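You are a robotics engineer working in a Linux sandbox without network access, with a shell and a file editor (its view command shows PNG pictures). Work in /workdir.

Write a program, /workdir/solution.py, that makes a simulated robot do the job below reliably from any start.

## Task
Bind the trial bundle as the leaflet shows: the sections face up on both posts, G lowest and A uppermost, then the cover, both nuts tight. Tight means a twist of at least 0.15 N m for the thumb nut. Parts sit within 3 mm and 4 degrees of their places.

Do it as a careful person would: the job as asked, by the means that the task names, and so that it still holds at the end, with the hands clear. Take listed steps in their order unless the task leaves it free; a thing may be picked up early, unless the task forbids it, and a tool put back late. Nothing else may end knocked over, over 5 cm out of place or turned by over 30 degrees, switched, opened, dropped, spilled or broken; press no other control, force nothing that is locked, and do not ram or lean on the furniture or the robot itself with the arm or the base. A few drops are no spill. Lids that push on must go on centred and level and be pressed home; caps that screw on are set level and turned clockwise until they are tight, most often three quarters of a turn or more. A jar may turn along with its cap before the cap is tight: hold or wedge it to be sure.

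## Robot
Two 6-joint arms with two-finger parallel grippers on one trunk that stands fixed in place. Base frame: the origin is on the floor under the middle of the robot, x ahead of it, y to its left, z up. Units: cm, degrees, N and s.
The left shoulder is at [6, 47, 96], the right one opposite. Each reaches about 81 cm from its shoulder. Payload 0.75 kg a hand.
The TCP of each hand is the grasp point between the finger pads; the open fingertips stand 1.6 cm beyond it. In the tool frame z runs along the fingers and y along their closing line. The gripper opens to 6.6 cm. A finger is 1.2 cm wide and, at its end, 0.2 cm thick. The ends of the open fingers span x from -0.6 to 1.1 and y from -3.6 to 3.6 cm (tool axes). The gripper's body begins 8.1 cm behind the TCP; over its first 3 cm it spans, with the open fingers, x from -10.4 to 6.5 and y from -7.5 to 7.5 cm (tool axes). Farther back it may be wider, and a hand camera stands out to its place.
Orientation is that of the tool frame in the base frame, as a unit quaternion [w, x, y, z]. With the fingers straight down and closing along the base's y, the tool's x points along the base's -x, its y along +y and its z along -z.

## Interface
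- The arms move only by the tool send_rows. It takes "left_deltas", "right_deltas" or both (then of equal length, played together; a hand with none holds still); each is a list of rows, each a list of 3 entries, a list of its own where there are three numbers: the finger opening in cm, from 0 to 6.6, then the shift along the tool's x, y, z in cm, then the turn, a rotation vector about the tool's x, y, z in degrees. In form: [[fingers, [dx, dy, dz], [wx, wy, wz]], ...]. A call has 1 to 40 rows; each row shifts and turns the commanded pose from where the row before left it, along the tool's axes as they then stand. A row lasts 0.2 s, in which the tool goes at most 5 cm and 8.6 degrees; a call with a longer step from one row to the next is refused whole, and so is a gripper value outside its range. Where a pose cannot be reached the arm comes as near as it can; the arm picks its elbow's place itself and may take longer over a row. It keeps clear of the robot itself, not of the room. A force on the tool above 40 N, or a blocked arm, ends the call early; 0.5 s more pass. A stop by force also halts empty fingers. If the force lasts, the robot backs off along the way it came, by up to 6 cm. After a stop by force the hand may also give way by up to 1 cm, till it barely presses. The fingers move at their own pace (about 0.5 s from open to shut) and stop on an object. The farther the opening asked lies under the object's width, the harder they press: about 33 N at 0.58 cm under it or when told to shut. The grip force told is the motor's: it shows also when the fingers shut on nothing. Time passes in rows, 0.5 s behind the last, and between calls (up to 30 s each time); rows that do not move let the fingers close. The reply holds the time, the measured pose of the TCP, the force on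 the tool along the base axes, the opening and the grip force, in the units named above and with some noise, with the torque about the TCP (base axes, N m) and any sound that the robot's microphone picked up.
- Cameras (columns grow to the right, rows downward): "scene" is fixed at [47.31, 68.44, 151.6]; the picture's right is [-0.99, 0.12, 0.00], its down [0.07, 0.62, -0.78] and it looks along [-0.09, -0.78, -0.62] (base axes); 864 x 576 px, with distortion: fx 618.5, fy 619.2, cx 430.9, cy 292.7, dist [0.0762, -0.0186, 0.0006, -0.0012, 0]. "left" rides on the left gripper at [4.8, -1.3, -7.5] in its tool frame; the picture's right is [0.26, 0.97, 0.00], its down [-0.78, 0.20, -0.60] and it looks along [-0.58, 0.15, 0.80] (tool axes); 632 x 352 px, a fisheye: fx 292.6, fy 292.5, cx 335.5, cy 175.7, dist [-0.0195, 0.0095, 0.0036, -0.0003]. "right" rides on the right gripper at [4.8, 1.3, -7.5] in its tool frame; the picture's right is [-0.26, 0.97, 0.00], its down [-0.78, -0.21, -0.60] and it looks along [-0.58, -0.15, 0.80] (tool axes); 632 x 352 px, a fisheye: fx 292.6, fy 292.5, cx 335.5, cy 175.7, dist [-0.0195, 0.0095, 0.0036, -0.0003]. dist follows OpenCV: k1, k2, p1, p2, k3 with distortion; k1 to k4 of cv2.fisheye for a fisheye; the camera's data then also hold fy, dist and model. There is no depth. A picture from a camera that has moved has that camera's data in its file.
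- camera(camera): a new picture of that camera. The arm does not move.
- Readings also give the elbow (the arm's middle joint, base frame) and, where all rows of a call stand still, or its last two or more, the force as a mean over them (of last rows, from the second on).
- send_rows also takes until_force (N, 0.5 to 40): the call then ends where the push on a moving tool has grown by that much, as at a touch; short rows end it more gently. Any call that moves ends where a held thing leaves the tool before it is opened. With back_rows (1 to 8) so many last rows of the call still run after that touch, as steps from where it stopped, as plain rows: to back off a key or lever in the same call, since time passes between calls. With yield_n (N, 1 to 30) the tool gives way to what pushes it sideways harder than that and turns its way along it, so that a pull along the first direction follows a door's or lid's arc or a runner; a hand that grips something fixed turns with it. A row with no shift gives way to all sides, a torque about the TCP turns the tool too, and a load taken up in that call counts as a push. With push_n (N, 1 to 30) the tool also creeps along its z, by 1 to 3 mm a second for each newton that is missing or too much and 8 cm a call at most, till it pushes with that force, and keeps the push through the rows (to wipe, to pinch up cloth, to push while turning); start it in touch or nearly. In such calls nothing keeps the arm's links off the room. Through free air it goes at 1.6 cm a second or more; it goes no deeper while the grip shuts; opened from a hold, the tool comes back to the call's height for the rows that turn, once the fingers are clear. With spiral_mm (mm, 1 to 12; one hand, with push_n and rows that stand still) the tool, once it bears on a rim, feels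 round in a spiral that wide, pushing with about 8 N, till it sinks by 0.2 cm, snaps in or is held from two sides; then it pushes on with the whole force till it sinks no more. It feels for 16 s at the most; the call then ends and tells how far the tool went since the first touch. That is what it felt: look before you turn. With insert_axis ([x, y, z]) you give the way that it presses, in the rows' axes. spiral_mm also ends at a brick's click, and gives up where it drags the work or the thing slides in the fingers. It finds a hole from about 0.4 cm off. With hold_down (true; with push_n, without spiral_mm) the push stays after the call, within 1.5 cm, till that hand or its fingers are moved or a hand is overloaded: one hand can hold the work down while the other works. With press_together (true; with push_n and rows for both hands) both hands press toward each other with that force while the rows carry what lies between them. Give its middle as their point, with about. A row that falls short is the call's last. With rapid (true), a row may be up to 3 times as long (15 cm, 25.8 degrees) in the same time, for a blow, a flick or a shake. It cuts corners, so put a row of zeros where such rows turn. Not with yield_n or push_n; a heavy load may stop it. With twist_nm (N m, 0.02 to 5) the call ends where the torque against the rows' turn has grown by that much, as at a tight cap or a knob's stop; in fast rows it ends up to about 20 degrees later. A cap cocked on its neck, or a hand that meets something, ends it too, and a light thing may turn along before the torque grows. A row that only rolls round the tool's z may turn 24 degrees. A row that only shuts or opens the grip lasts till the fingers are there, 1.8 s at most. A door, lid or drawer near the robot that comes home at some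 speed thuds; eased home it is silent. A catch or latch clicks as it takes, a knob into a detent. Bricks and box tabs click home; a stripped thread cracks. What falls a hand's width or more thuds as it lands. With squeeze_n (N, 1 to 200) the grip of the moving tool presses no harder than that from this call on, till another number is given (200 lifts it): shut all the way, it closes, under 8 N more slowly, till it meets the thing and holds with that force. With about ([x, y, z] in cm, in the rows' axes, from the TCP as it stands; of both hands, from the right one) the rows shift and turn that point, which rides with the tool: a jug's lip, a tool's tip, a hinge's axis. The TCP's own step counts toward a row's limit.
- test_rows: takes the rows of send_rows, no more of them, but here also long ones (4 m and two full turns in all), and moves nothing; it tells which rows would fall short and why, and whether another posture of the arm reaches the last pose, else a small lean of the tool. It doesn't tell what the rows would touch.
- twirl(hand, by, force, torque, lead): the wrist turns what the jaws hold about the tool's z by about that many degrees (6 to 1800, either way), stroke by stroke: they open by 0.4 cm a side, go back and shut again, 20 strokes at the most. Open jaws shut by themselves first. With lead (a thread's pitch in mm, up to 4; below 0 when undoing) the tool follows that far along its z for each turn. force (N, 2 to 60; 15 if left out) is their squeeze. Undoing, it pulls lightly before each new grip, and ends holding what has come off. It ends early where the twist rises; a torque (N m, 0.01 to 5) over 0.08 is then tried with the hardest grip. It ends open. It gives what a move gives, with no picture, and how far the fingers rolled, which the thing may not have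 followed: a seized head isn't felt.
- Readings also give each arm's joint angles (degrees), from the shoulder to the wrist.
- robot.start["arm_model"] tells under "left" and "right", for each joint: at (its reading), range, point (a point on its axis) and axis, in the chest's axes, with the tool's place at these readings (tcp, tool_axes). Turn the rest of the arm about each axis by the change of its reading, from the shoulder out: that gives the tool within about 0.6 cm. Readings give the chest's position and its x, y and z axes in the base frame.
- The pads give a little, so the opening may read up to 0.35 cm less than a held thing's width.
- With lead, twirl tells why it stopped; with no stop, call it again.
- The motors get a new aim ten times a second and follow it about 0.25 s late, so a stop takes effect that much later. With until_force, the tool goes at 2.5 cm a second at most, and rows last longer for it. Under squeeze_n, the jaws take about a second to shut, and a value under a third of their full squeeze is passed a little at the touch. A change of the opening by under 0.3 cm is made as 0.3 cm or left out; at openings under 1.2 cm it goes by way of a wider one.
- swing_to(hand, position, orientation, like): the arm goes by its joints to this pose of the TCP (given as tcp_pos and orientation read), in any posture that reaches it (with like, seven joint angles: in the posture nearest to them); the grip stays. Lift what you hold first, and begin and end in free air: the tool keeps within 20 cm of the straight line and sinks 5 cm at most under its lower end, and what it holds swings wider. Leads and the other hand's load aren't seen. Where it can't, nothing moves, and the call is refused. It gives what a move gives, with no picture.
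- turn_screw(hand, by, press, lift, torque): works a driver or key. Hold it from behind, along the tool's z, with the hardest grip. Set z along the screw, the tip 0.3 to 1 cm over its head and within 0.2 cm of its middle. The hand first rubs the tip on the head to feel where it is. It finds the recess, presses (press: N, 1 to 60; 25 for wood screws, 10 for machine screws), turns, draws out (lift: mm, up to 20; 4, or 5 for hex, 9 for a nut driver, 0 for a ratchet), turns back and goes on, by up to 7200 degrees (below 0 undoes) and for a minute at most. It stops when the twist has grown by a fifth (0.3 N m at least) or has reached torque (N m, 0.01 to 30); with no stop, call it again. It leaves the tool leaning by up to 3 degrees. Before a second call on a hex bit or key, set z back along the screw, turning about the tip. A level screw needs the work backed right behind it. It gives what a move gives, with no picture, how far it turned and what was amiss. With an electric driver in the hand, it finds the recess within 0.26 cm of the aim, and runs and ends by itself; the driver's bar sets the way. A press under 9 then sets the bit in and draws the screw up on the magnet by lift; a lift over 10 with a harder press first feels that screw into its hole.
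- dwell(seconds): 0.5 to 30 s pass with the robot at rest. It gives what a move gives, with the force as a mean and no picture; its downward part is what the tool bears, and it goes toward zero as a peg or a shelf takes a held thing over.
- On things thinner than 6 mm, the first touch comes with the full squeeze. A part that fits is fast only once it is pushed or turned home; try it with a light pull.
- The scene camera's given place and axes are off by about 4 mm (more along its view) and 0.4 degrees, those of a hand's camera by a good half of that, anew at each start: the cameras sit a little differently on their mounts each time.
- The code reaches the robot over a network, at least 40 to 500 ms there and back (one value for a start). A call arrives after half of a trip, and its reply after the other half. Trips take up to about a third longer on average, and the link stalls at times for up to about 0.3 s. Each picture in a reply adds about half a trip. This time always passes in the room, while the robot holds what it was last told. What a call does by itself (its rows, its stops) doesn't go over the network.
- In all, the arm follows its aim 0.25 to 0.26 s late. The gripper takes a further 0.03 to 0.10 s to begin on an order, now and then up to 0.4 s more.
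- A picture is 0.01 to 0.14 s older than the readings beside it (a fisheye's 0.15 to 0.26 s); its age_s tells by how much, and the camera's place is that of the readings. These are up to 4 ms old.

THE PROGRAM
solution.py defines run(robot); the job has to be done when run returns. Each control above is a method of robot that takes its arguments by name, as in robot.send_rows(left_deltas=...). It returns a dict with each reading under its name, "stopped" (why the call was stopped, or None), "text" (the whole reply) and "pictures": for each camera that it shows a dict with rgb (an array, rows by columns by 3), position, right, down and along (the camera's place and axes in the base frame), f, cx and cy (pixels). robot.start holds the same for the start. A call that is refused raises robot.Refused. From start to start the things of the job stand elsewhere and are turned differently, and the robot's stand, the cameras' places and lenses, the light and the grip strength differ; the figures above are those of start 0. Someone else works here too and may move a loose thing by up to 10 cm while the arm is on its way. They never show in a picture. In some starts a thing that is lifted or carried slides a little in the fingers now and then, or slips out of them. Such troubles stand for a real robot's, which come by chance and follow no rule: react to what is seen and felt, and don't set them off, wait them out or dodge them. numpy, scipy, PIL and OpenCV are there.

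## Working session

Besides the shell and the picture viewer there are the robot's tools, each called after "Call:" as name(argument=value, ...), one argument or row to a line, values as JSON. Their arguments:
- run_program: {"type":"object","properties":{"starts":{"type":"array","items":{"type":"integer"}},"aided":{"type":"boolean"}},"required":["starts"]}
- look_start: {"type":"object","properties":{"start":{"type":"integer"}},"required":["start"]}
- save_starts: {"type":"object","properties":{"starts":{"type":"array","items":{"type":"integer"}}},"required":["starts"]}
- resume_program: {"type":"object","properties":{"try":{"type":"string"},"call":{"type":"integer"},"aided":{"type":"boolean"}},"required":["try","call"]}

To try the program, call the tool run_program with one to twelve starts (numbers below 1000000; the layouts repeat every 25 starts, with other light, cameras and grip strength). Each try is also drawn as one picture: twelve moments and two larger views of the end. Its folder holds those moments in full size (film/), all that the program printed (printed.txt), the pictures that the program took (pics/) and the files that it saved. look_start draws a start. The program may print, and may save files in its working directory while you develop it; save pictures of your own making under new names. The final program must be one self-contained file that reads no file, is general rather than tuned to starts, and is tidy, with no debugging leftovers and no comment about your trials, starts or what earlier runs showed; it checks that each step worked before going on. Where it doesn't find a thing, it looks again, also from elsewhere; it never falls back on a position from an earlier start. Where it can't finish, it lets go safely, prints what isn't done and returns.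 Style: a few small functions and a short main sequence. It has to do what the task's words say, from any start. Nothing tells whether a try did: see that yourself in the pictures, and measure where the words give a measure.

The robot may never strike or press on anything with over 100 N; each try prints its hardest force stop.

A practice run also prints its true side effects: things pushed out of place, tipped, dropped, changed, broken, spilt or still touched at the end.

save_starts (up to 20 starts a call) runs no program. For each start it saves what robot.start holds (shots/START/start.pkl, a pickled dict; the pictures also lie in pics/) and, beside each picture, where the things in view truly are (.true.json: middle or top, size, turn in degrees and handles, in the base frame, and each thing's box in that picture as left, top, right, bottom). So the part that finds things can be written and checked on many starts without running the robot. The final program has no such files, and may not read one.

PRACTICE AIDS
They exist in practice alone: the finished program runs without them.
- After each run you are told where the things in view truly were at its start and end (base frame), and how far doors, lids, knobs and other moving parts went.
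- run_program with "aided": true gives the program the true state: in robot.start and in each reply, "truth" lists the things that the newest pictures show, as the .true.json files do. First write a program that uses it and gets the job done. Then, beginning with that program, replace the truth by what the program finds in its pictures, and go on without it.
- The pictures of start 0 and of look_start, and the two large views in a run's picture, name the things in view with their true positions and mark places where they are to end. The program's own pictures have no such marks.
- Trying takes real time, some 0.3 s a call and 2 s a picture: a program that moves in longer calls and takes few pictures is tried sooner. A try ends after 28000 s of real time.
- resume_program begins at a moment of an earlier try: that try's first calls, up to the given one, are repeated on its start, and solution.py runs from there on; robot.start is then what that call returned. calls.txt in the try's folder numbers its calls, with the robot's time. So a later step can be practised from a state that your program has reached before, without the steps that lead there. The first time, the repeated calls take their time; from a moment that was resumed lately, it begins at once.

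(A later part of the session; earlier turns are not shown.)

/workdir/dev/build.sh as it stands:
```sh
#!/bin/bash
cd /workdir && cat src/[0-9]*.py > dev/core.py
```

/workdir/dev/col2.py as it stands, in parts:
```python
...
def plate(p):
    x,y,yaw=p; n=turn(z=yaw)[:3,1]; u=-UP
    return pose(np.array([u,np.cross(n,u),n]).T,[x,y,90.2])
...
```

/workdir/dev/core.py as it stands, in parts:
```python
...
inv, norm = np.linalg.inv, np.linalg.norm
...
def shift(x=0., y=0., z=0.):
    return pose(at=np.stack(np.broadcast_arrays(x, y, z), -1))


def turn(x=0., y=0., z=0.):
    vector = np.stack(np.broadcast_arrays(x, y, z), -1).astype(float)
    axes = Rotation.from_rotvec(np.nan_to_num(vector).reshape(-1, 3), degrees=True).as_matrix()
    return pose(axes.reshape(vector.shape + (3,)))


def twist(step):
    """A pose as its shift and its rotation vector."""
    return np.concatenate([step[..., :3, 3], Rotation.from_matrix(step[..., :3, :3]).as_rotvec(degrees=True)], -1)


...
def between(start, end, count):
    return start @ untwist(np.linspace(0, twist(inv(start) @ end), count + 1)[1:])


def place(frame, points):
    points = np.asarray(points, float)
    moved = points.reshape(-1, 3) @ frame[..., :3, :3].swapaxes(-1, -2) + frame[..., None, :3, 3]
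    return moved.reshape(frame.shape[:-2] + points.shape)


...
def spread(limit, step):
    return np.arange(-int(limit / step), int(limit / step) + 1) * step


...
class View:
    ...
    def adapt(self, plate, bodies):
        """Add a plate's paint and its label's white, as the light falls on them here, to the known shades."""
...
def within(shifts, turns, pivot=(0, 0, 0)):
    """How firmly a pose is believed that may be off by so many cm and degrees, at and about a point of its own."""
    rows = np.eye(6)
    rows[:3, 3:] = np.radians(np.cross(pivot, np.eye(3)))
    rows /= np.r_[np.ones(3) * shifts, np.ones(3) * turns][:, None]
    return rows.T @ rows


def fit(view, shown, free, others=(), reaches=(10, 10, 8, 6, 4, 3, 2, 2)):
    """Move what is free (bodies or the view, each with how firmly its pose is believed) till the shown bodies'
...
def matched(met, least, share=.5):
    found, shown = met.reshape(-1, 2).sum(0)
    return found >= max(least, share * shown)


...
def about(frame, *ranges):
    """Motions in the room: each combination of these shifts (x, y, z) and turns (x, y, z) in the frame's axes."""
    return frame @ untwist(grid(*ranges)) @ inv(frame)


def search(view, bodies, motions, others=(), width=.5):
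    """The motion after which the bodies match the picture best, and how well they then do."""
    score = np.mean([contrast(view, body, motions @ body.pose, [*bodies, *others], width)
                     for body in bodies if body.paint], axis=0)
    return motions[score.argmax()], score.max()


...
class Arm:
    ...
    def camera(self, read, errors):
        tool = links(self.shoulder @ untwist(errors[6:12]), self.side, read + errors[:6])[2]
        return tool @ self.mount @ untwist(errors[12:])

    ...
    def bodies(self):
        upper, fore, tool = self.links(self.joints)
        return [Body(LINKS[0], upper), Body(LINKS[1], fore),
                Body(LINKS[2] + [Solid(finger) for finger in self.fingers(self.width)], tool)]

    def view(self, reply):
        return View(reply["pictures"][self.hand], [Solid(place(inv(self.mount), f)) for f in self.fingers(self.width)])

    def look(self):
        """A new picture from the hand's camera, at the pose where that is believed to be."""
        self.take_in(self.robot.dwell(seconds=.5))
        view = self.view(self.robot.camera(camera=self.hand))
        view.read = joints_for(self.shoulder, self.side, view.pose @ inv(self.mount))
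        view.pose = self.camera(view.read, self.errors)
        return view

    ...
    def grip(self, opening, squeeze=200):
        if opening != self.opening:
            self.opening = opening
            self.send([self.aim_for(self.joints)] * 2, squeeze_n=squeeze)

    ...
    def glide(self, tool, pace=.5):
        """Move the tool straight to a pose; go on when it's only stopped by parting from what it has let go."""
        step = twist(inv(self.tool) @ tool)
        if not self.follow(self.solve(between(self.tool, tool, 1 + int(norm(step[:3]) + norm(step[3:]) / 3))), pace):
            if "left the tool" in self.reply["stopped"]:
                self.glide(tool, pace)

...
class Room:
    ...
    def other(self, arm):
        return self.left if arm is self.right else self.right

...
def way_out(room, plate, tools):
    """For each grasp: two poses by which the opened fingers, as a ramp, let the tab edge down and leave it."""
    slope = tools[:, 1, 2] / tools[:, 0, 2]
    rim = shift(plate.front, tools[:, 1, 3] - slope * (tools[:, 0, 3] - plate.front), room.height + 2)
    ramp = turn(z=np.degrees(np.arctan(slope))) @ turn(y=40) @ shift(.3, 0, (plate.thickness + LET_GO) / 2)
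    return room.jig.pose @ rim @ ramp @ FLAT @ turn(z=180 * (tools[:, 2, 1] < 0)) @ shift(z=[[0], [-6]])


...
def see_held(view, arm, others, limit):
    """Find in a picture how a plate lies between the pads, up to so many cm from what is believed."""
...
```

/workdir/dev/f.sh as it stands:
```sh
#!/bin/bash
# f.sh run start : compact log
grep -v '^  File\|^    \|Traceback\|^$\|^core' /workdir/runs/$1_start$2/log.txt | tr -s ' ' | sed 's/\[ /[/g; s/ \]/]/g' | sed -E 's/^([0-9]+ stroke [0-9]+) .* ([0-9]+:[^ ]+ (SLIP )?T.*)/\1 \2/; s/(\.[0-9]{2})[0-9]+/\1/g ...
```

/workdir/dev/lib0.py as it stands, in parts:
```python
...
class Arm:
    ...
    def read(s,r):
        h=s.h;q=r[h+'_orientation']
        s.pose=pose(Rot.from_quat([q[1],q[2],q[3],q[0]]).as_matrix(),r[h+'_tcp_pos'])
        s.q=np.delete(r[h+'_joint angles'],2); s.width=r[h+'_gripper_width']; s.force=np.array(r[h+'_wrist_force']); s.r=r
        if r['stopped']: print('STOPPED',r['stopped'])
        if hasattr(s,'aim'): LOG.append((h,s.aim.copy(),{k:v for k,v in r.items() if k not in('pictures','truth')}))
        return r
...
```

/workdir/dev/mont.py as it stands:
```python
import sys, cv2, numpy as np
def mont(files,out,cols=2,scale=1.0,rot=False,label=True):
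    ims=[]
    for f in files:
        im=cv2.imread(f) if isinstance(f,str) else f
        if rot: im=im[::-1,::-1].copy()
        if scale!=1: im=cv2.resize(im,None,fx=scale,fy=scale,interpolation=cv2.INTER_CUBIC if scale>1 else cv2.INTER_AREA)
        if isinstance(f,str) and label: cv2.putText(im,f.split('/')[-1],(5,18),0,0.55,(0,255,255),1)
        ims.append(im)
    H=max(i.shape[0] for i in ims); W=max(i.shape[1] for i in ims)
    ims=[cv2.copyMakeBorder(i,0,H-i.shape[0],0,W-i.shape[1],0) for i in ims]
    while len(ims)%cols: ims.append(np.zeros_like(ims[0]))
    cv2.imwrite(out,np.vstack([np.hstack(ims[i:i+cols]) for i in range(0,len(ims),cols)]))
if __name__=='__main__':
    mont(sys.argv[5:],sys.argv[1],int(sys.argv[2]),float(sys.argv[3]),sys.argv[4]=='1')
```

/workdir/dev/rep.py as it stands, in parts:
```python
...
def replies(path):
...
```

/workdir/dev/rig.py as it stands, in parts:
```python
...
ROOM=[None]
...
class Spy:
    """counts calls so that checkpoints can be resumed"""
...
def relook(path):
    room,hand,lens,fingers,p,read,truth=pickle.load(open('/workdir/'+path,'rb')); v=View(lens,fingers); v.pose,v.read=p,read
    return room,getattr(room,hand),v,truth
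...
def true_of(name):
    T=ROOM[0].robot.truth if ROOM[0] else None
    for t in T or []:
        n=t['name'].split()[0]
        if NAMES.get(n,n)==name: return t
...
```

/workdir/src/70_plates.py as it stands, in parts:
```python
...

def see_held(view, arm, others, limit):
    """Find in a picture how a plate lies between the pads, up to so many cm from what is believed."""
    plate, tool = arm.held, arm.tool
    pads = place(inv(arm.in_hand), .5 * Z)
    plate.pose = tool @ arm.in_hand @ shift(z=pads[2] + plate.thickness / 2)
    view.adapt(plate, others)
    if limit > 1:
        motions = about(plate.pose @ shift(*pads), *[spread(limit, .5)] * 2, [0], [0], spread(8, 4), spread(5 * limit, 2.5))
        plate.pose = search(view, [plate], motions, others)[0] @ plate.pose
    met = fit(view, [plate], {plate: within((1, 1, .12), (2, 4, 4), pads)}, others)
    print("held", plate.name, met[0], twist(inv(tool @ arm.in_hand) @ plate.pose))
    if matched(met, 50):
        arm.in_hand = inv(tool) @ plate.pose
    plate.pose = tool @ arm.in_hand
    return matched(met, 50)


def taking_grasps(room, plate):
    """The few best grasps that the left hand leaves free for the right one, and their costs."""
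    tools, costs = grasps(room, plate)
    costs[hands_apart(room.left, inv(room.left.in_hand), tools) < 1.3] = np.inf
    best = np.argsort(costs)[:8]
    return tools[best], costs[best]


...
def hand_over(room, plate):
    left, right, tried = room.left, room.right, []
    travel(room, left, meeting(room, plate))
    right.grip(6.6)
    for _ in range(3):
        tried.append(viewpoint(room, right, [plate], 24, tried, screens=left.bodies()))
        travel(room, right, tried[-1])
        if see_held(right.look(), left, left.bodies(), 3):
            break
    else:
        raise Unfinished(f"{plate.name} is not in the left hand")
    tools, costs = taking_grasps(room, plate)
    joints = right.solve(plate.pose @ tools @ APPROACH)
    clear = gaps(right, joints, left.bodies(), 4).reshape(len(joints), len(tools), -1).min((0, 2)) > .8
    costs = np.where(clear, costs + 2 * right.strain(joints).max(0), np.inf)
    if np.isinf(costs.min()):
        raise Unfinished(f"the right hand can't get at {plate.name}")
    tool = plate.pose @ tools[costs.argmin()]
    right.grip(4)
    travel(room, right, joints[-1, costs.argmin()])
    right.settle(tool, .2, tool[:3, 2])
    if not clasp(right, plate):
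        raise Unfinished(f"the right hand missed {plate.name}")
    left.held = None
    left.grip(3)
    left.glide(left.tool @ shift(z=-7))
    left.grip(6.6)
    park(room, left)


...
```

View /workdir/view/a.png

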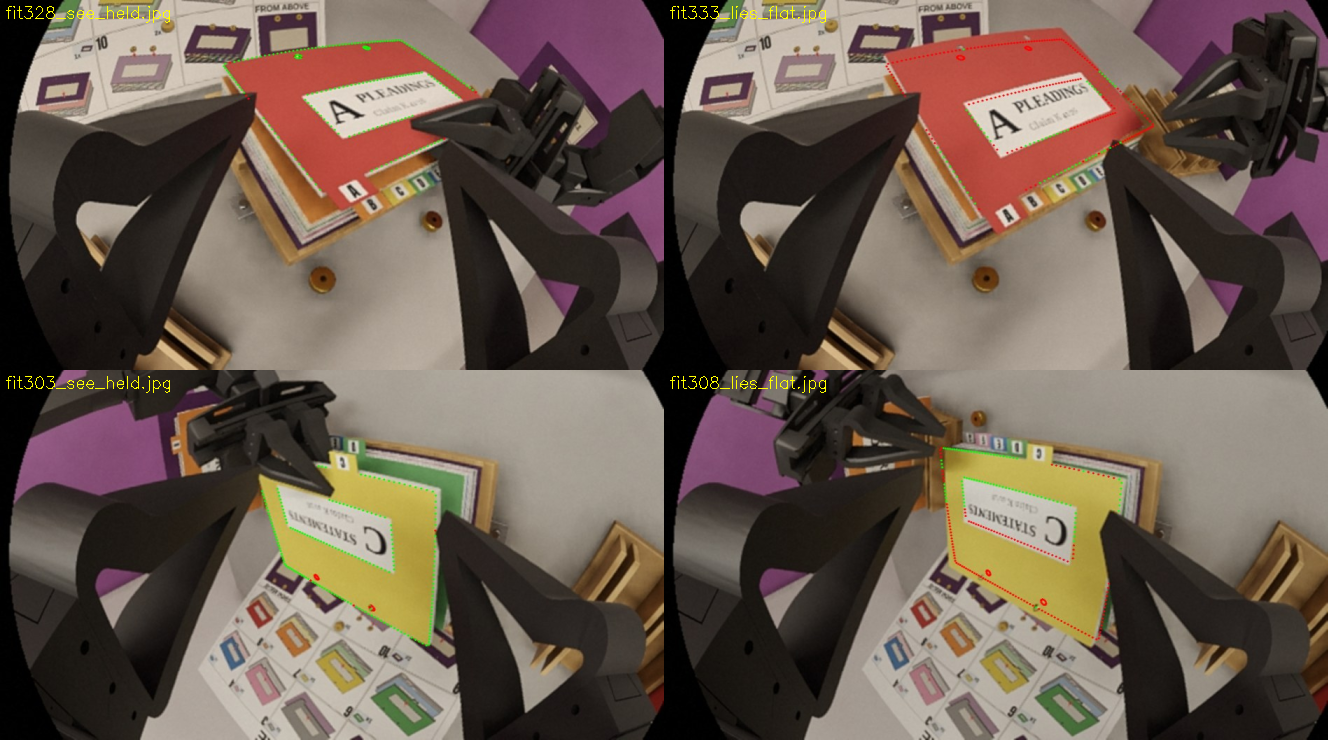

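```bash
cd /workdir && sed -n 1,3p runs/029_start1/calls.txt; sed -n '325,333p' runs/029_start1/calls.txt | cut -c1-150; cat > solution.py <<'EOF'
import sys; sys.path.insert(0,'/workdir/dev')
import os; os.environ['OMP_NUM_THREADS']=os.environ['OPENBLAS_NUM_THREADS']='1'
from rig import *
import rig
def run(robot):
    room,arm,v,truth=relook('runs/029_start1/look328.pkl')
    r=Spy(robot); r.n=328; room.robot=room.left.robot=room.right.robot=r; ROOM[0]=room
    arm=room.right; plate=arm.held
    def show(tag):
        r.camera(camera='left'); t=true_of(plate.name)
        print(tag, t and (t['centre'],t['yaw'],t['tilt'],t['foot_top_z']), (inv(room.jig.pose)@arm.tool)[:3,3].round(2), arm.reply['right_wrist_force'], arm.width)
    show('start'); print(twist(inv(arm.in_hand)).round(2))
    arm.held=None
    arm.grip(plate.thickness+LET_GO); show('open')
    for tool in way_out(room, plate, inv(arm.in_hand)[None])[:, 0]:
        for p in between(arm.tool,tool,4):
            arm.glide(p,.4); show('step')
EOF
```

```text
1 1.0 s swing_to
2 2.4 s send_rows
3 3.4 s swing_to
325 689.4 s camera
326 694.7 s send_rows
327 696.0 s dwell
328 696.3 s camera
329 697.7 s send_rows
330 702.2 s send_rows
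331 704.0 s send_rows
332 705.3 s dwell
333 705.6 s camera
```

Call:
resume_program(
  try="runs/029_start1",
  call=328,
  aided=true,
)

```text
start 1: the program ran to its end; ended at 713 s after 19 calls; force stops 0; side effects: none; picture: runs/030_start1/film.png
truly, at the start (base frame, cm): costs section middle [40.8, 3.5, 83.5], turned -153.0 degrees; exhibits section middle [44.3, -49.8, 83.5], turned -18.0 degrees; letters section middle [35.9, 13.3, 83.5], turned -153.0 degrees; reports section middle [40.9, -60.2, 83.5], turned -18.0 degrees; statements section middle [43.3, -1.4, 83.5], turned -153.0 degrees; orders section middle [42.6, -55.0, 83.5], turned -18.0 degrees; pleadings section middle [38.4, 8.4, 83.5], turned -153.0 degrees; front cover middle [39.2, -65.5, 83.1], turned -18.0 degrees; thumb nut middle [38.7, -16.4, 74.6], turned -33.0 degrees; thumb nut middle [37.8, -30.5, 74.6], turned -178.0 degrees; back board middle [48.5, -25.0, 82.7], turned -90.0 degrees; paper sorter middle [39.6, 5.9, 76.5], turned -63.0 degrees; leaflet middle [75.5, -13.5, 87.3], turned -91.0 degrees
truly, at the end (base frame, cm): costs section middle [47.7, -25.2, 80.5], turned -90.0 degrees; exhibits section middle [47.7, -25.1, 81.0], turned -90.0 degrees; letters section middle [47.8, -25.2, 81.6], turned -90.0 degrees; reports section middle [47.7, -25.2, 82.2], turned -90.0 degrees; statements section middle [47.8, -25.1, 82.8], turned -90.0 degrees; orders section middle [47.8, -25.1, 83.4], turned -90.0 degrees; pleadings section middle [47.7, -25.2, 83.8], turned -90.0 degrees; front cover middle [39.2, -65.5, 83.1], turned -18.0 degrees; thumb nut middle [38.7, -16.4, 74.6], turned -33.0 degrees; thumb nut middle [37.8, -30.5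, 74.6], turned -178.0 degrees; back board middle [48.4, -25.1, 82.7], turned -90.0 degrees; paper sorter middle [39.6, 5.9, 76.5], turned -63.0 degrees; paper sorter middle [41.7, -57.6, 76.5], turned -108.0 degrees; leaflet middle [75.5, -13.5, 87.3], turned -91.0 degrees
start ([47.7, -25.2, 85.9], -90.0, 8, [84.4, 87.3]) [-12.07  -0.63   6.43] [5.0, 2.2, -7.1] 0.43
[-12.16  -0.56  -0.19  37.52 103.66 102.85]
open ([47.8, -25.2, 85.3], -90.0, 10, [83.6, 86.9]) [-12.02  -0.6    6.93] [1.2, 0.1, 2.8] 2.48
step ([47.8, -25.2, 85.1], -89.0, 9, [83.6, 86.7]) [-12.46  -0.74   6.82] [3.1, 0.5, -6.8] 2.55
step ([47.8, -25.2, 85.3], -90.0, 10, [83.6, 86.9]) [-12.66  -0.79   6.59] [-1.9, -0.1, -8.1] 2.55
step ([47.8, -25.2, 85.4], -90.0, 11, [83.6, 87.2]) [-12.89  -1.08   6.6 ] [-0.7, -0.7, -6.1] 2.55
step ([47.8, -25.2, 85.2], -90.0, 10, [83.6, 86.9]) [-13.1   -1.29   6.28] [-1.2, 0.3, -4.7] 2.55
step ([47.7, -25.2, 83.8], -90.0, 0, [83.6, 84.1]) [-14.08  -2.36   7.42] [6.3, 2.8, -4.2] 2.53
step ([47.7, -25.2, 83.8], -90.0, 0, [83.6, 84.1]) [-14.67  -3.28   8.44] [6.0, 2.3, -4.0] 2.53
step ([47.7, -25.2, 83.8], -90.0, 0, [83.6, 84.1]) [-15.36  -4.2    9.3 ] [4.7, 1.8, -3.5] 2.53
step ([47.7, -25.2, 83.8], -90.0, 0, [83.6, 84.1]) [-16.25  -5.11  10.26] [4.5, 2.1, -3.7] 2.53
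```

```bash
cd /workdir && python - <<'EOF'
s=open('solution.py').read()
s=s[:s.index("    show('start')")]+"""    arm.held=None
    arm.grip(plate.thickness+LET_GO)
    for tool in way_out(room, plate, inv(arm.in_hand)[None])[:, 0]:
        arm.glide(tool,.4); show('step')
"""
open('solution.py','w').write(s)
EOF
```

```text
(no output)
```

Call:
resume_program(
  try="runs/029_start1",
  call=328,
  aided=true,
)

```text
start 1: the program ran to its end; ended at 704 s after 5 calls; force stops 0; side effects: none; picture: runs/031_start1/film.png
truly, at the start (base frame, cm): costs section middle [40.8, 3.5, 83.5], turned -153.0 degrees; exhibits section middle [44.3, -49.8, 83.5], turned -18.0 degrees; letters section middle [35.9, 13.3, 83.5], turned -153.0 degrees; reports section middle [40.9, -60.2, 83.5], turned -18.0 degrees; statements section middle [43.3, -1.4, 83.5], turned -153.0 degrees; orders section middle [42.6, -55.0, 83.5], turned -18.0 degrees; pleadings section middle [38.4, 8.4, 83.5], turned -153.0 degrees; front cover middle [39.2, -65.5, 83.1], turned -18.0 degrees; thumb nut middle [38.7, -16.4, 74.6], turned -33.0 degrees; thumb nut middle [37.8, -30.5, 74.6], turned -178.0 degrees; back board middle [48.5, -25.0, 82.7], turned -90.0 degrees; paper sorter middle [39.6, 5.9, 76.5], turned -63.0 degrees; leaflet middle [75.5, -13.5, 87.3], turned -91.0 degrees
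truly, at the end (base frame, cm): costs section middle [47.7, -25.2, 80.5], turned -90.0 degrees; exhibits section middle [47.7, -25.1, 81.0], turned -90.0 degrees; letters section middle [47.8, -25.2, 81.6], turned -90.0 degrees; reports section middle [47.7, -25.2, 82.2], turned -90.0 degrees; statements section middle [47.8, -25.1, 82.8], turned -90.0 degrees; orders section middle [47.8, -25.1, 83.4], turned -90.0 degrees; pleadings section middle [47.7, -25.1, 83.8], turned -90.0 degrees; front cover middle [39.2, -65.5, 83.1], turned -18.0 degrees; thumb nut middle [38.7, -16.4, 74.6], turned -33.0 degrees; thumb nut middle [37.8, -30.5, 74.6], turned -178.0 degrees; back board middle [48.4, -25.1, 82.7], turned -90.0 degrees; paper sorter middle [39.6, 5.9, 76.5], turned -63.0 degrees; paper sorter middle [41.7, -57.6, 76.5], turned -108.0 degrees; leaflet middle [75.5, -13.5, 87.3], turned -91.0 degrees
step ([47.8, -25.2, 85.3], -90.0, 10, [83.6, 87.0]) [-13.04  -1.36   6.34] [-0.3, 0.5, -4.6] 2.55
step ([47.7, -25.1, 83.8], -90.0, 0, [83.6, 84.1]) [-16.18  -4.93  10.19] [5.4, 3.1, -2.4] 2.53
```

```bash
cd /workdir && cat > solution.py <<'EOF'
def run(robot):
    r=robot.camera(camera='left')
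    print([(t['centre'],t['yaw'],t['tilt'],t['foot_top_z']) for t in r['truth'] if t['name'].startswith('plead')])
    robot.camera(camera='scene')
EOF
```

```text
(no output)
```

Call:
resume_program(
  try="runs/029_start1",
  call=330,
  aided=true,
)

```text
start 1: the program ran to its end; ended at 703 s after 2 calls; force stops 0; side effects: tb pleadings is still touched; picture: runs/032_start1/film.png
truly, at the start (base frame, cm): costs section middle [40.8, 3.5, 83.5], turned -153.0 degrees; exhibits section middle [44.3, -49.8, 83.5], turned -18.0 degrees; letters section middle [35.9, 13.3, 83.5], turned -153.0 degrees; reports section middle [40.9, -60.2, 83.5], turned -18.0 degrees; statements section middle [43.3, -1.4, 83.5], turned -153.0 degrees; orders section middle [42.6, -55.0, 83.5], turned -18.0 degrees; pleadings section middle [38.4, 8.4, 83.5], turned -153.0 degrees; front cover middle [39.2, -65.5, 83.1], turned -18.0 degrees; thumb nut middle [38.7, -16.4, 74.6], turned -33.0 degrees; thumb nut middle [37.8, -30.5, 74.6], turned -178.0 degrees; back board middle [48.5, -25.0, 82.7], turned -90.0 degrees; paper sorter middle [39.6, 5.9, 76.5], turned -63.0 degrees; leaflet middle [75.5, -13.5, 87.3], turned -91.0 degrees
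truly, at the end (base frame, cm): costs section middle [47.9, -25.1, 80.5], turned -90.0 degrees; exhibits section middle [47.9, -25.1, 81.0], turned -89.0 degrees; letters section middle [48.0, -25.1, 81.6], turned -90.0 degrees; reports section middle [47.8, -25.1, 82.2], turned -90.0 degrees; statements section middle [47.9, -25.1, 82.8], turned -90.0 degrees; orders section middle [47.9, -25.1, 83.4], turned -90.0 degrees; pleadings section middle [48.1, -25.1, 85.4], turned -88.0 degrees; front cover middle [39.2, -65.5, 83.1], turned -18.0 degrees; thumb nut middle [38.7, -16.4, 74.6], turned -33.0 degrees; thumb nut middle [37.8, -30.5, 74.6], turned -178.0 degrees; back board middle [48.6, -25.0, 82.7], turned -90.0 degrees; paper sorter middle [39.6, 5.9, 76.5], turned -63.0 degrees; paper sorter middle [41.7, -57.6, 76.5], turned -108.0 degrees; leaflet middle [75.5, -13.5, 87.3], turned -91.0 degrees
[([48.1, -25.1, 85.4], -88.0, 7, [83.6, 87.1])]
```

```bash
cd /workdir && ls runs/032_start1/pics | tail -6; python - <<'EOF'
import cv2,glob
a=cv2.imread(sorted(glob.glob('runs/032_start1/pics/*left.png'))[-1]); b=cv2.imread(sorted(glob.glob('runs/031_start1/pics/*left.png'))[-2])
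cv2.imwrite('view/a.png',cv2.resize(cv2.hconcat([a[10:230,180:560],b[10:230,180:560]]),None,fx=1.8,fy=1.8,interpolation=cv2.INTER_CUBIC))
EOF
grep -A22 "^#3\(26\|29\|30\) " runs/029_start1/replies.txt | grep "^#\|right_tcp\|right_wrist\|right_gripper_w\|right_torq" | cut -c1-110
```

```text
378_left.json
378_left.png
379_scene.json
379_scene.png
#326 send<follow<thread send_rows {'right_deltas': 21}
right_tcp_pos: [42.62, -25.62, 86.65]
right_wrist_force: [5.0, 2.2, -7.1]
right_torque: [0.14, -0.15, -0.01]
right_gripper_width: 0.43
#327 look<look<look_again dwell {'seconds': 0.5}
#329 send<grip<thread send_rows {'right_deltas': 2, 'squeeze_n': 200}
right_tcp_pos: [42.7, -25.58, 87.18]
right_wrist_force: [2.2, 0.7, 1.6]
right_torque: [-0.28, 0.27, -0.13]
right_gripper_width: 2.51
#330 send<follow<glide send_rows {'right_deltas': 14}
right_tcp_pos: [41.62, -26.37, 86.49]
right_wrist_force: [-3.4, -1.6, -4.1]
right_torque: [0.01, 0.05, -0.12]
right_gripper_width: 2.58
#331 send<follow<glide send_rows {'right_deltas': 5}
```

View /workdir/view/a.png

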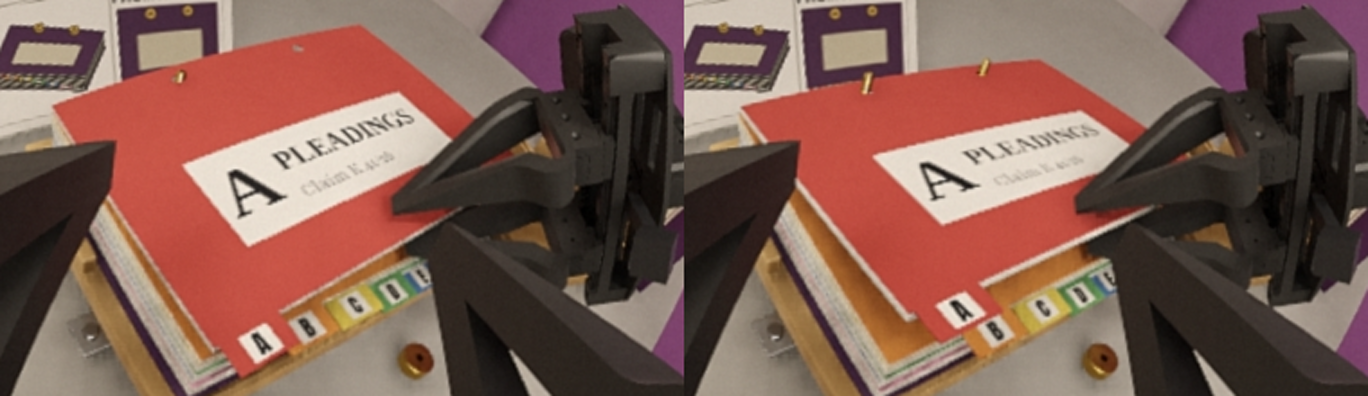

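```bash
cd /workdir && dev/f.sh 029 6 150 | tail -12; ls runs/029_start6/fit* | tail -4; f=$(ls runs/029_start6/fit*see_held.jpg | tail -1); g=$(ls runs/029_start6/fit*register.jpg | tail -1); python dev/mont.py view/a.png 2 0.8 0 $g $f
```

```text
== survey at call 33 cpu 12
37 hover section G right [40 41 63 72 96 96 0 0] [-0.21 -0.06 0.05 -0.14 0.19 -0.37]
51 held section G [65 248] [-0.5 0.87 1.45 0.22 -7.33 0.72]
 STOP 55 send_rows stopped in row 16 (right hand): the force on the tool changed by as much as was asked; the commanded pose now lies on the row's lin
 STOP 56 send_rows stopped in row 2 (right hand): the force on the tool passed its limit at 55 N (the readings are from after the stop); the commanded
 STOP 58 send_rows stopped in row 7 (right hand): the force on the tool passed its limit at 45 N (the readings are from after the stop); the commanded
runs/029_start6/fit033_fit_sorter.jpg
runs/029_start6/fit037_fit_sorter.jpg
runs/029_start6/fit048_register.jpg
runs/029_start6/fit051_see_held.jpg
```

View /workdir/view/a.png

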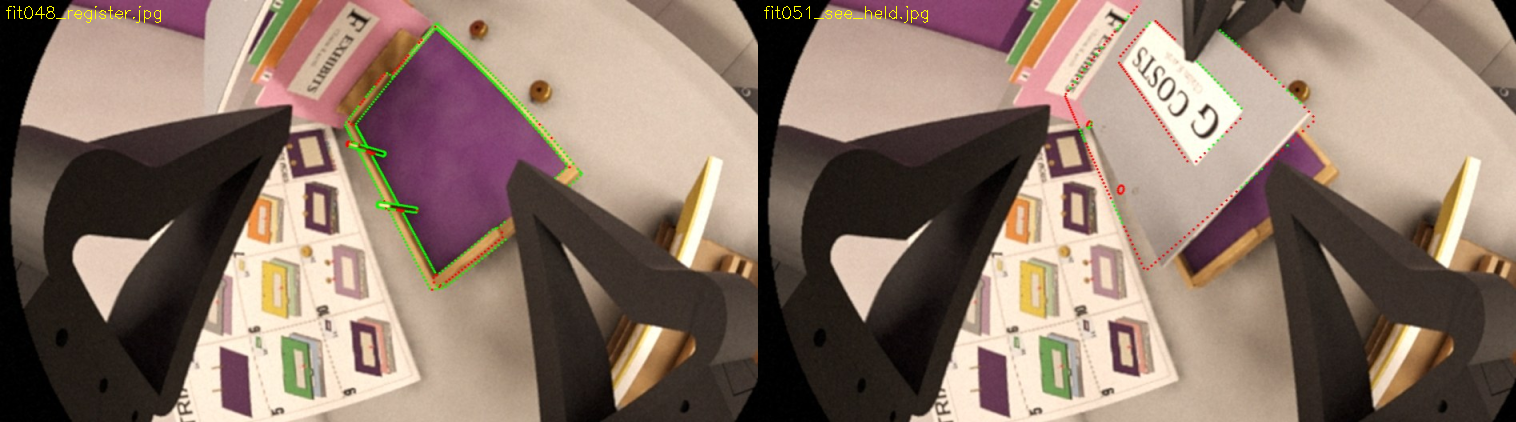

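```bash
cd /workdir && cat dev/t12.py | head -40; ls runs/029_start6/look*; cat dev/d2.py | head -40
```

```text
"""offline: register with/without adapt, lies_flat"""
from rig import *
import re
res={0:[],1:[]}
for run in sorted(glob.glob('/workdir/runs/028_start*')):
    name=run.split('/')[-1]; out=[]
    for f in sorted(glob.glob(run+'/fit*_lies_flat.jpg')):
        n=f[-17:-14]; room,arm,v,truth=relook(f'runs/{name}/look{n}.pkl')
        for p in room.plates+room.stack: p.label=p.name!='back board'
        plate=[p for p in room.plates if p not in room.stack][0]
        core.look_again=lambda a,f:v; o=[]; core.print=lambda *a:o.append(a)
        ok=core.lies_flat(room,plate,None)
        out.append(f"{plate.name[-1]}{'' if ok else '!'}{o[0][1][0]/o[0][1][1]*100:.0f}/{o[0][2][2]:.2f}".replace('0.','.'))
    print(name[9:],*out)
runs/029_start6/look010.pkl
runs/029_start6/look013.pkl
runs/029_start6/look016.pkl
runs/029_start6/look020.pkl
runs/029_start6/look023.pkl
runs/029_start6/look026.pkl
runs/029_start6/look029.pkl
runs/029_start6/look033.pkl
runs/029_start6/look037.pkl
runs/029_start6/look048.pkl
runs/029_start6/look051.pkl
import sys; sys.path.insert(0,'/workdir/dev')
from core import *
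import core, pickle, glob
from cam import loadpic
from mont import mont
np.set_printoptions(precision=2,suppress=True,linewidth=200)
def overlay(view,shown,others=(),scale=2,reach=2,crop=None,wire=(),gamma=1):
    im=cv2.resize(view.lens['rgb'][:,:,::-1],None,fx=scale,fy=scale,interpolation=cv2.INTER_CUBIC)
    if gamma!=1: im=(255*(im/255)**gamma).astype(np.uint8)
    for b in shown:
        pts,n,miss,w=crossings(view,b,[*shown,*others],reach)
        if not len(pts): continue
        px=view.project(pts)
        for p,nn,m,ww in zip(px,n,miss,w):
            c=(0,255,0) if ww>0 and abs(m)<1.2 else (0,0,255)
            cv2.circle(im,tuple(np.round(((p+.5)*scale-.5)*16).astype(int)),14,c,-1,cv2.LINE_AA,4)
    for b in wire:
        for s in b.solids:
            px=(view.project(place(b.pose,s.points))+.5)*scale-.5
            cv2.polylines(im,[cv2.convexHull(px.astype(np.int32))],True,(255,255,0),1)
    if crop is not None:
        c=((view.project(np.array([crop[0]]))[0])*scale).astype(int); h=crop[1]
        im=cv2.copyMakeBorder(im,h,h,h,h,0); c=np.clip(c,0,np.array(im.shape[1::-1])-2*h); im=im[c[1]:c[1]+2*h,c[0]:c[0]+2*h]
    return im
class Fake:
    def __init__(s,n): s.start=pickle.load(open(f'/workdir/shots/{n}/start.pkl','rb'))
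```

```bash
cd /workdir && cat > dev/t14.py <<'EOF'
"""offline: see_held robustness on first looks"""
from rig import *
import re
core.fit=rig_fit=sys.modules['rig']._fit
def cases(only):
    for run in sorted(glob.glob('/workdir/runs/02[89]_start*')):
        name=run.split('/')[-1]; R=open(run+'/replies.txt').read(); seen=set()
        for f in sorted(glob.glob(run+'/fit*_see_held.jpg')):
            n=f[-16:-13]; room,arm,v,truth=relook(f'runs/{name}/look{n}.pkl'); holder=room.other(arm)
            key=holder.held.name,holder.hand
            if key in seen or holder.held.name[-1] not in only: continue
            seen.add(key); yield f'runs/{name}/look{n}.pkl'
def attempt(path,perturb):
    room,arm,v,truth=relook(path); holder=room.other(arm)
    for p in room.plates+room.stack: p.label=p.name!='back board'
    holder.in_hand=perturb@holder.in_hand; o=[]; core.print=lambda *a:o.append(a)
    ok=core.see_held(v,holder,holder.bodies(),3)
    return ok,holder.held.pose,o[-1][2]
if __name__=='__main__':
    rnd=np.random.default_rng(0); bad=0; tot=0; t0=time.time()
    for path in cases(sys.argv[1]):
        ok,ref,met=attempt(path,np.eye(4)); out=[]
        for k in range(4):
            ok2,p,m=attempt(path,shift(rnd.uniform(-1.5,1.5),0,rnd.uniform(-1,1))@turn(rnd.uniform(-4,4),rnd.uniform(-8,8)))
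            d=norm(p[:3,3]-ref[:3,3]); out.append(f'{d:.2f}' if ok2 else 'FAIL'); tot+=1; bad+=not ok2 or d>.3
        if not ok or met[0]<.7*met[1] or any(o=='FAIL' or float(o)>.15 for o in out): print(path[5:],ok,met,*out)
    print(bad,'of',tot,time.time()-t0)
EOF
dev/build.sh; cd dev; python t14.py G
```

```text
028_start0/look048.pkl True [262 273] 0.17 0.00 0.01 0.01
028_start0/look066.pkl True [179 234] 0.17 0.04 0.20 0.17
028_start1/look051.pkl True [141 249] 0.18 0.30 0.32 0.33
028_start11/look054.pkl True [164 251] 0.13 0.03 0.01 0.02
028_start14/look047.pkl True [262 273] 0.00 0.01 0.00 FAIL
029_start1/look051.pkl True [149 250] 0.02 0.02 0.06 0.02
029_start5/look076.pkl True [157 251] 0.20 0.02 FAIL 0.15
029_start6/look051.pkl True [165 248] FAIL 0.47 0.03 0.01
029_start9/look086.pkl True [173 255] 0.03 0.02 0.01 0.01
7 of 168 48.68148493766785
```

```bash
cd /workdir && python - <<'EOF'
import re
p='src/70_plates.py'; s=open(p).read()
a=s.index('def see_held('); b=s.index('def taking_grasps')
s=s[:a]+'''def see_held(view, arm, others):
    """Find in a picture how a plate lies between the pads: as is believed, or else shifted and bent down or up."""
    plate, tool, pads, tries = arm.held, arm.tool, place(inv(arm.in_hand), .5 * Z), []
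    plate.pose = believed = tool @ arm.in_hand @ shift(z=pads[2] + plate.thickness / 2)
    view.adapt(plate, others)
    for pitch in None, 0, 4, -4, 8, -8:
        plate.pose = believed
        if pitch is not None:
            motions = about(believed @ shift(*pads), spread(3, .5), spread(3, .5), [0], [0], [pitch], spread(15, 2.5))
            plate.pose = search(view, [plate], motions, others)[0] @ believed
        met = fit(view, [plate], {plate: within((1, 1, .12), (2, 4, 4), pads)}, others)
        tries.append((met[0, 0] + 8 * (pitch is None), met, plate.pose))
        if matched(met, 50, .8):
            break
    _, met, found = max(tries, key=lambda entry: entry[0])
    print("held", plate.name, met[0], twist(inv(tool @ arm.in_hand) @ found), len(tries))
    if matched(met, 50):
        arm.in_hand = inv(tool) @ found
    plate.pose = tool @ arm.in_hand
    return matched(met, 50)


'''+s[b:]
s=s.replace("see_held(right.look(), left, left.bodies(), 3)","see_held(right.look(), left, left.bodies())")
open(p,'w').write(s)
t=open('dev/t14.py').read().replace("holder.bodies(),3)","holder.bodies())"); open('dev/t14.py','w').write(t)
EOF
dev/build.sh; cd dev; python t14.py G; python t14.py FEDCBAr
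```

```text
028_start0/look066.pkl True [180 234] 0.00 0.20 0.23 0.02
028_start1/look051.pkl True [174 249] 0.05 0.08 0.15 0.07
028_start11/look054.pkl True [191 252] 0.18 0.05 0.01 0.02
028_start14/look047.pkl True [262 273] 0.01 0.01 0.00 FAIL
028_start20/look068.pkl True [222 247] 0.01 0.11 0.04 0.24
028_start6/look051.pkl True [165 248] 0.14 0.07 0.15 0.18
029_start0/look064.pkl True [206 233] 0.01 0.01 0.01 0.16
029_start1/look051.pkl True [167 250] 0.02 0.09 0.06 0.03
029_start18/look064.pkl True [194 232] 0.02 0.01 0.01 0.18
029_start20/look069.pkl True [201 240] 0.09 0.11 0.16 0.05
029_start5/look076.pkl True [163 251] 0.14 0.08 0.08 0.07
029_start6/look051.pkl True [165 248] 0.05 0.05 0.04 0.06
029_start9/look086.pkl True [175 255] 0.02 0.02 0.01 0.04
1 of 168 41.149704456329346
028_start11/look292.pkl True [238 265] 0.17 0.13 0.11 0.11
0 of 700 97.16033887863159
```

```bash
cd /workdir && grep -n "see_held(" src/*.py; sed -n '/^def watch_posts/,$p' src/70_plates.py | head -20
```

```text
src/70_plates.py:135:def see_held(view, arm, others):
src/70_plates.py:189:        if see_held(right.look(), left, left.bodies()):
src/70_plates.py:244:        if not see_held(look_again(room.left, first), arm, arm.bodies(), limit):
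def watch_posts(room, plate):
    """Bring the left camera to where it sees the jig and a plate over the posts; give its picture, registered."""
    left, right, tried = room.left, room.right, []
    ghost = copy(plate)
    ghost.pose = on_posts(room, plate, 1)
    hand = [Body(solids, frame) for solids, frame in zip(LINKS, right.links(right.solve(ghost.pose @ inv(right.in_hand))))]
    waiting = [*right.bodies(), plate]
    left.grip(6.6)
    for _ in range(3):
        tried.append(viewpoint(room, left, [ghost, room.posts, room.stack[-1]], 16, tried, [ghost, *hand], 4, hand + waiting, cone=53))
        travel(room, left, tried[-1])
        view = left.look()
        if register(room, view, 3, waiting):
            left.calibrate(view)
            return view
    raise Unfinished("the left camera doesn't find the jig")


def look_again(arm, first):
    """A new picture from a camera that hasn't been moved since the first one was registered."""
```

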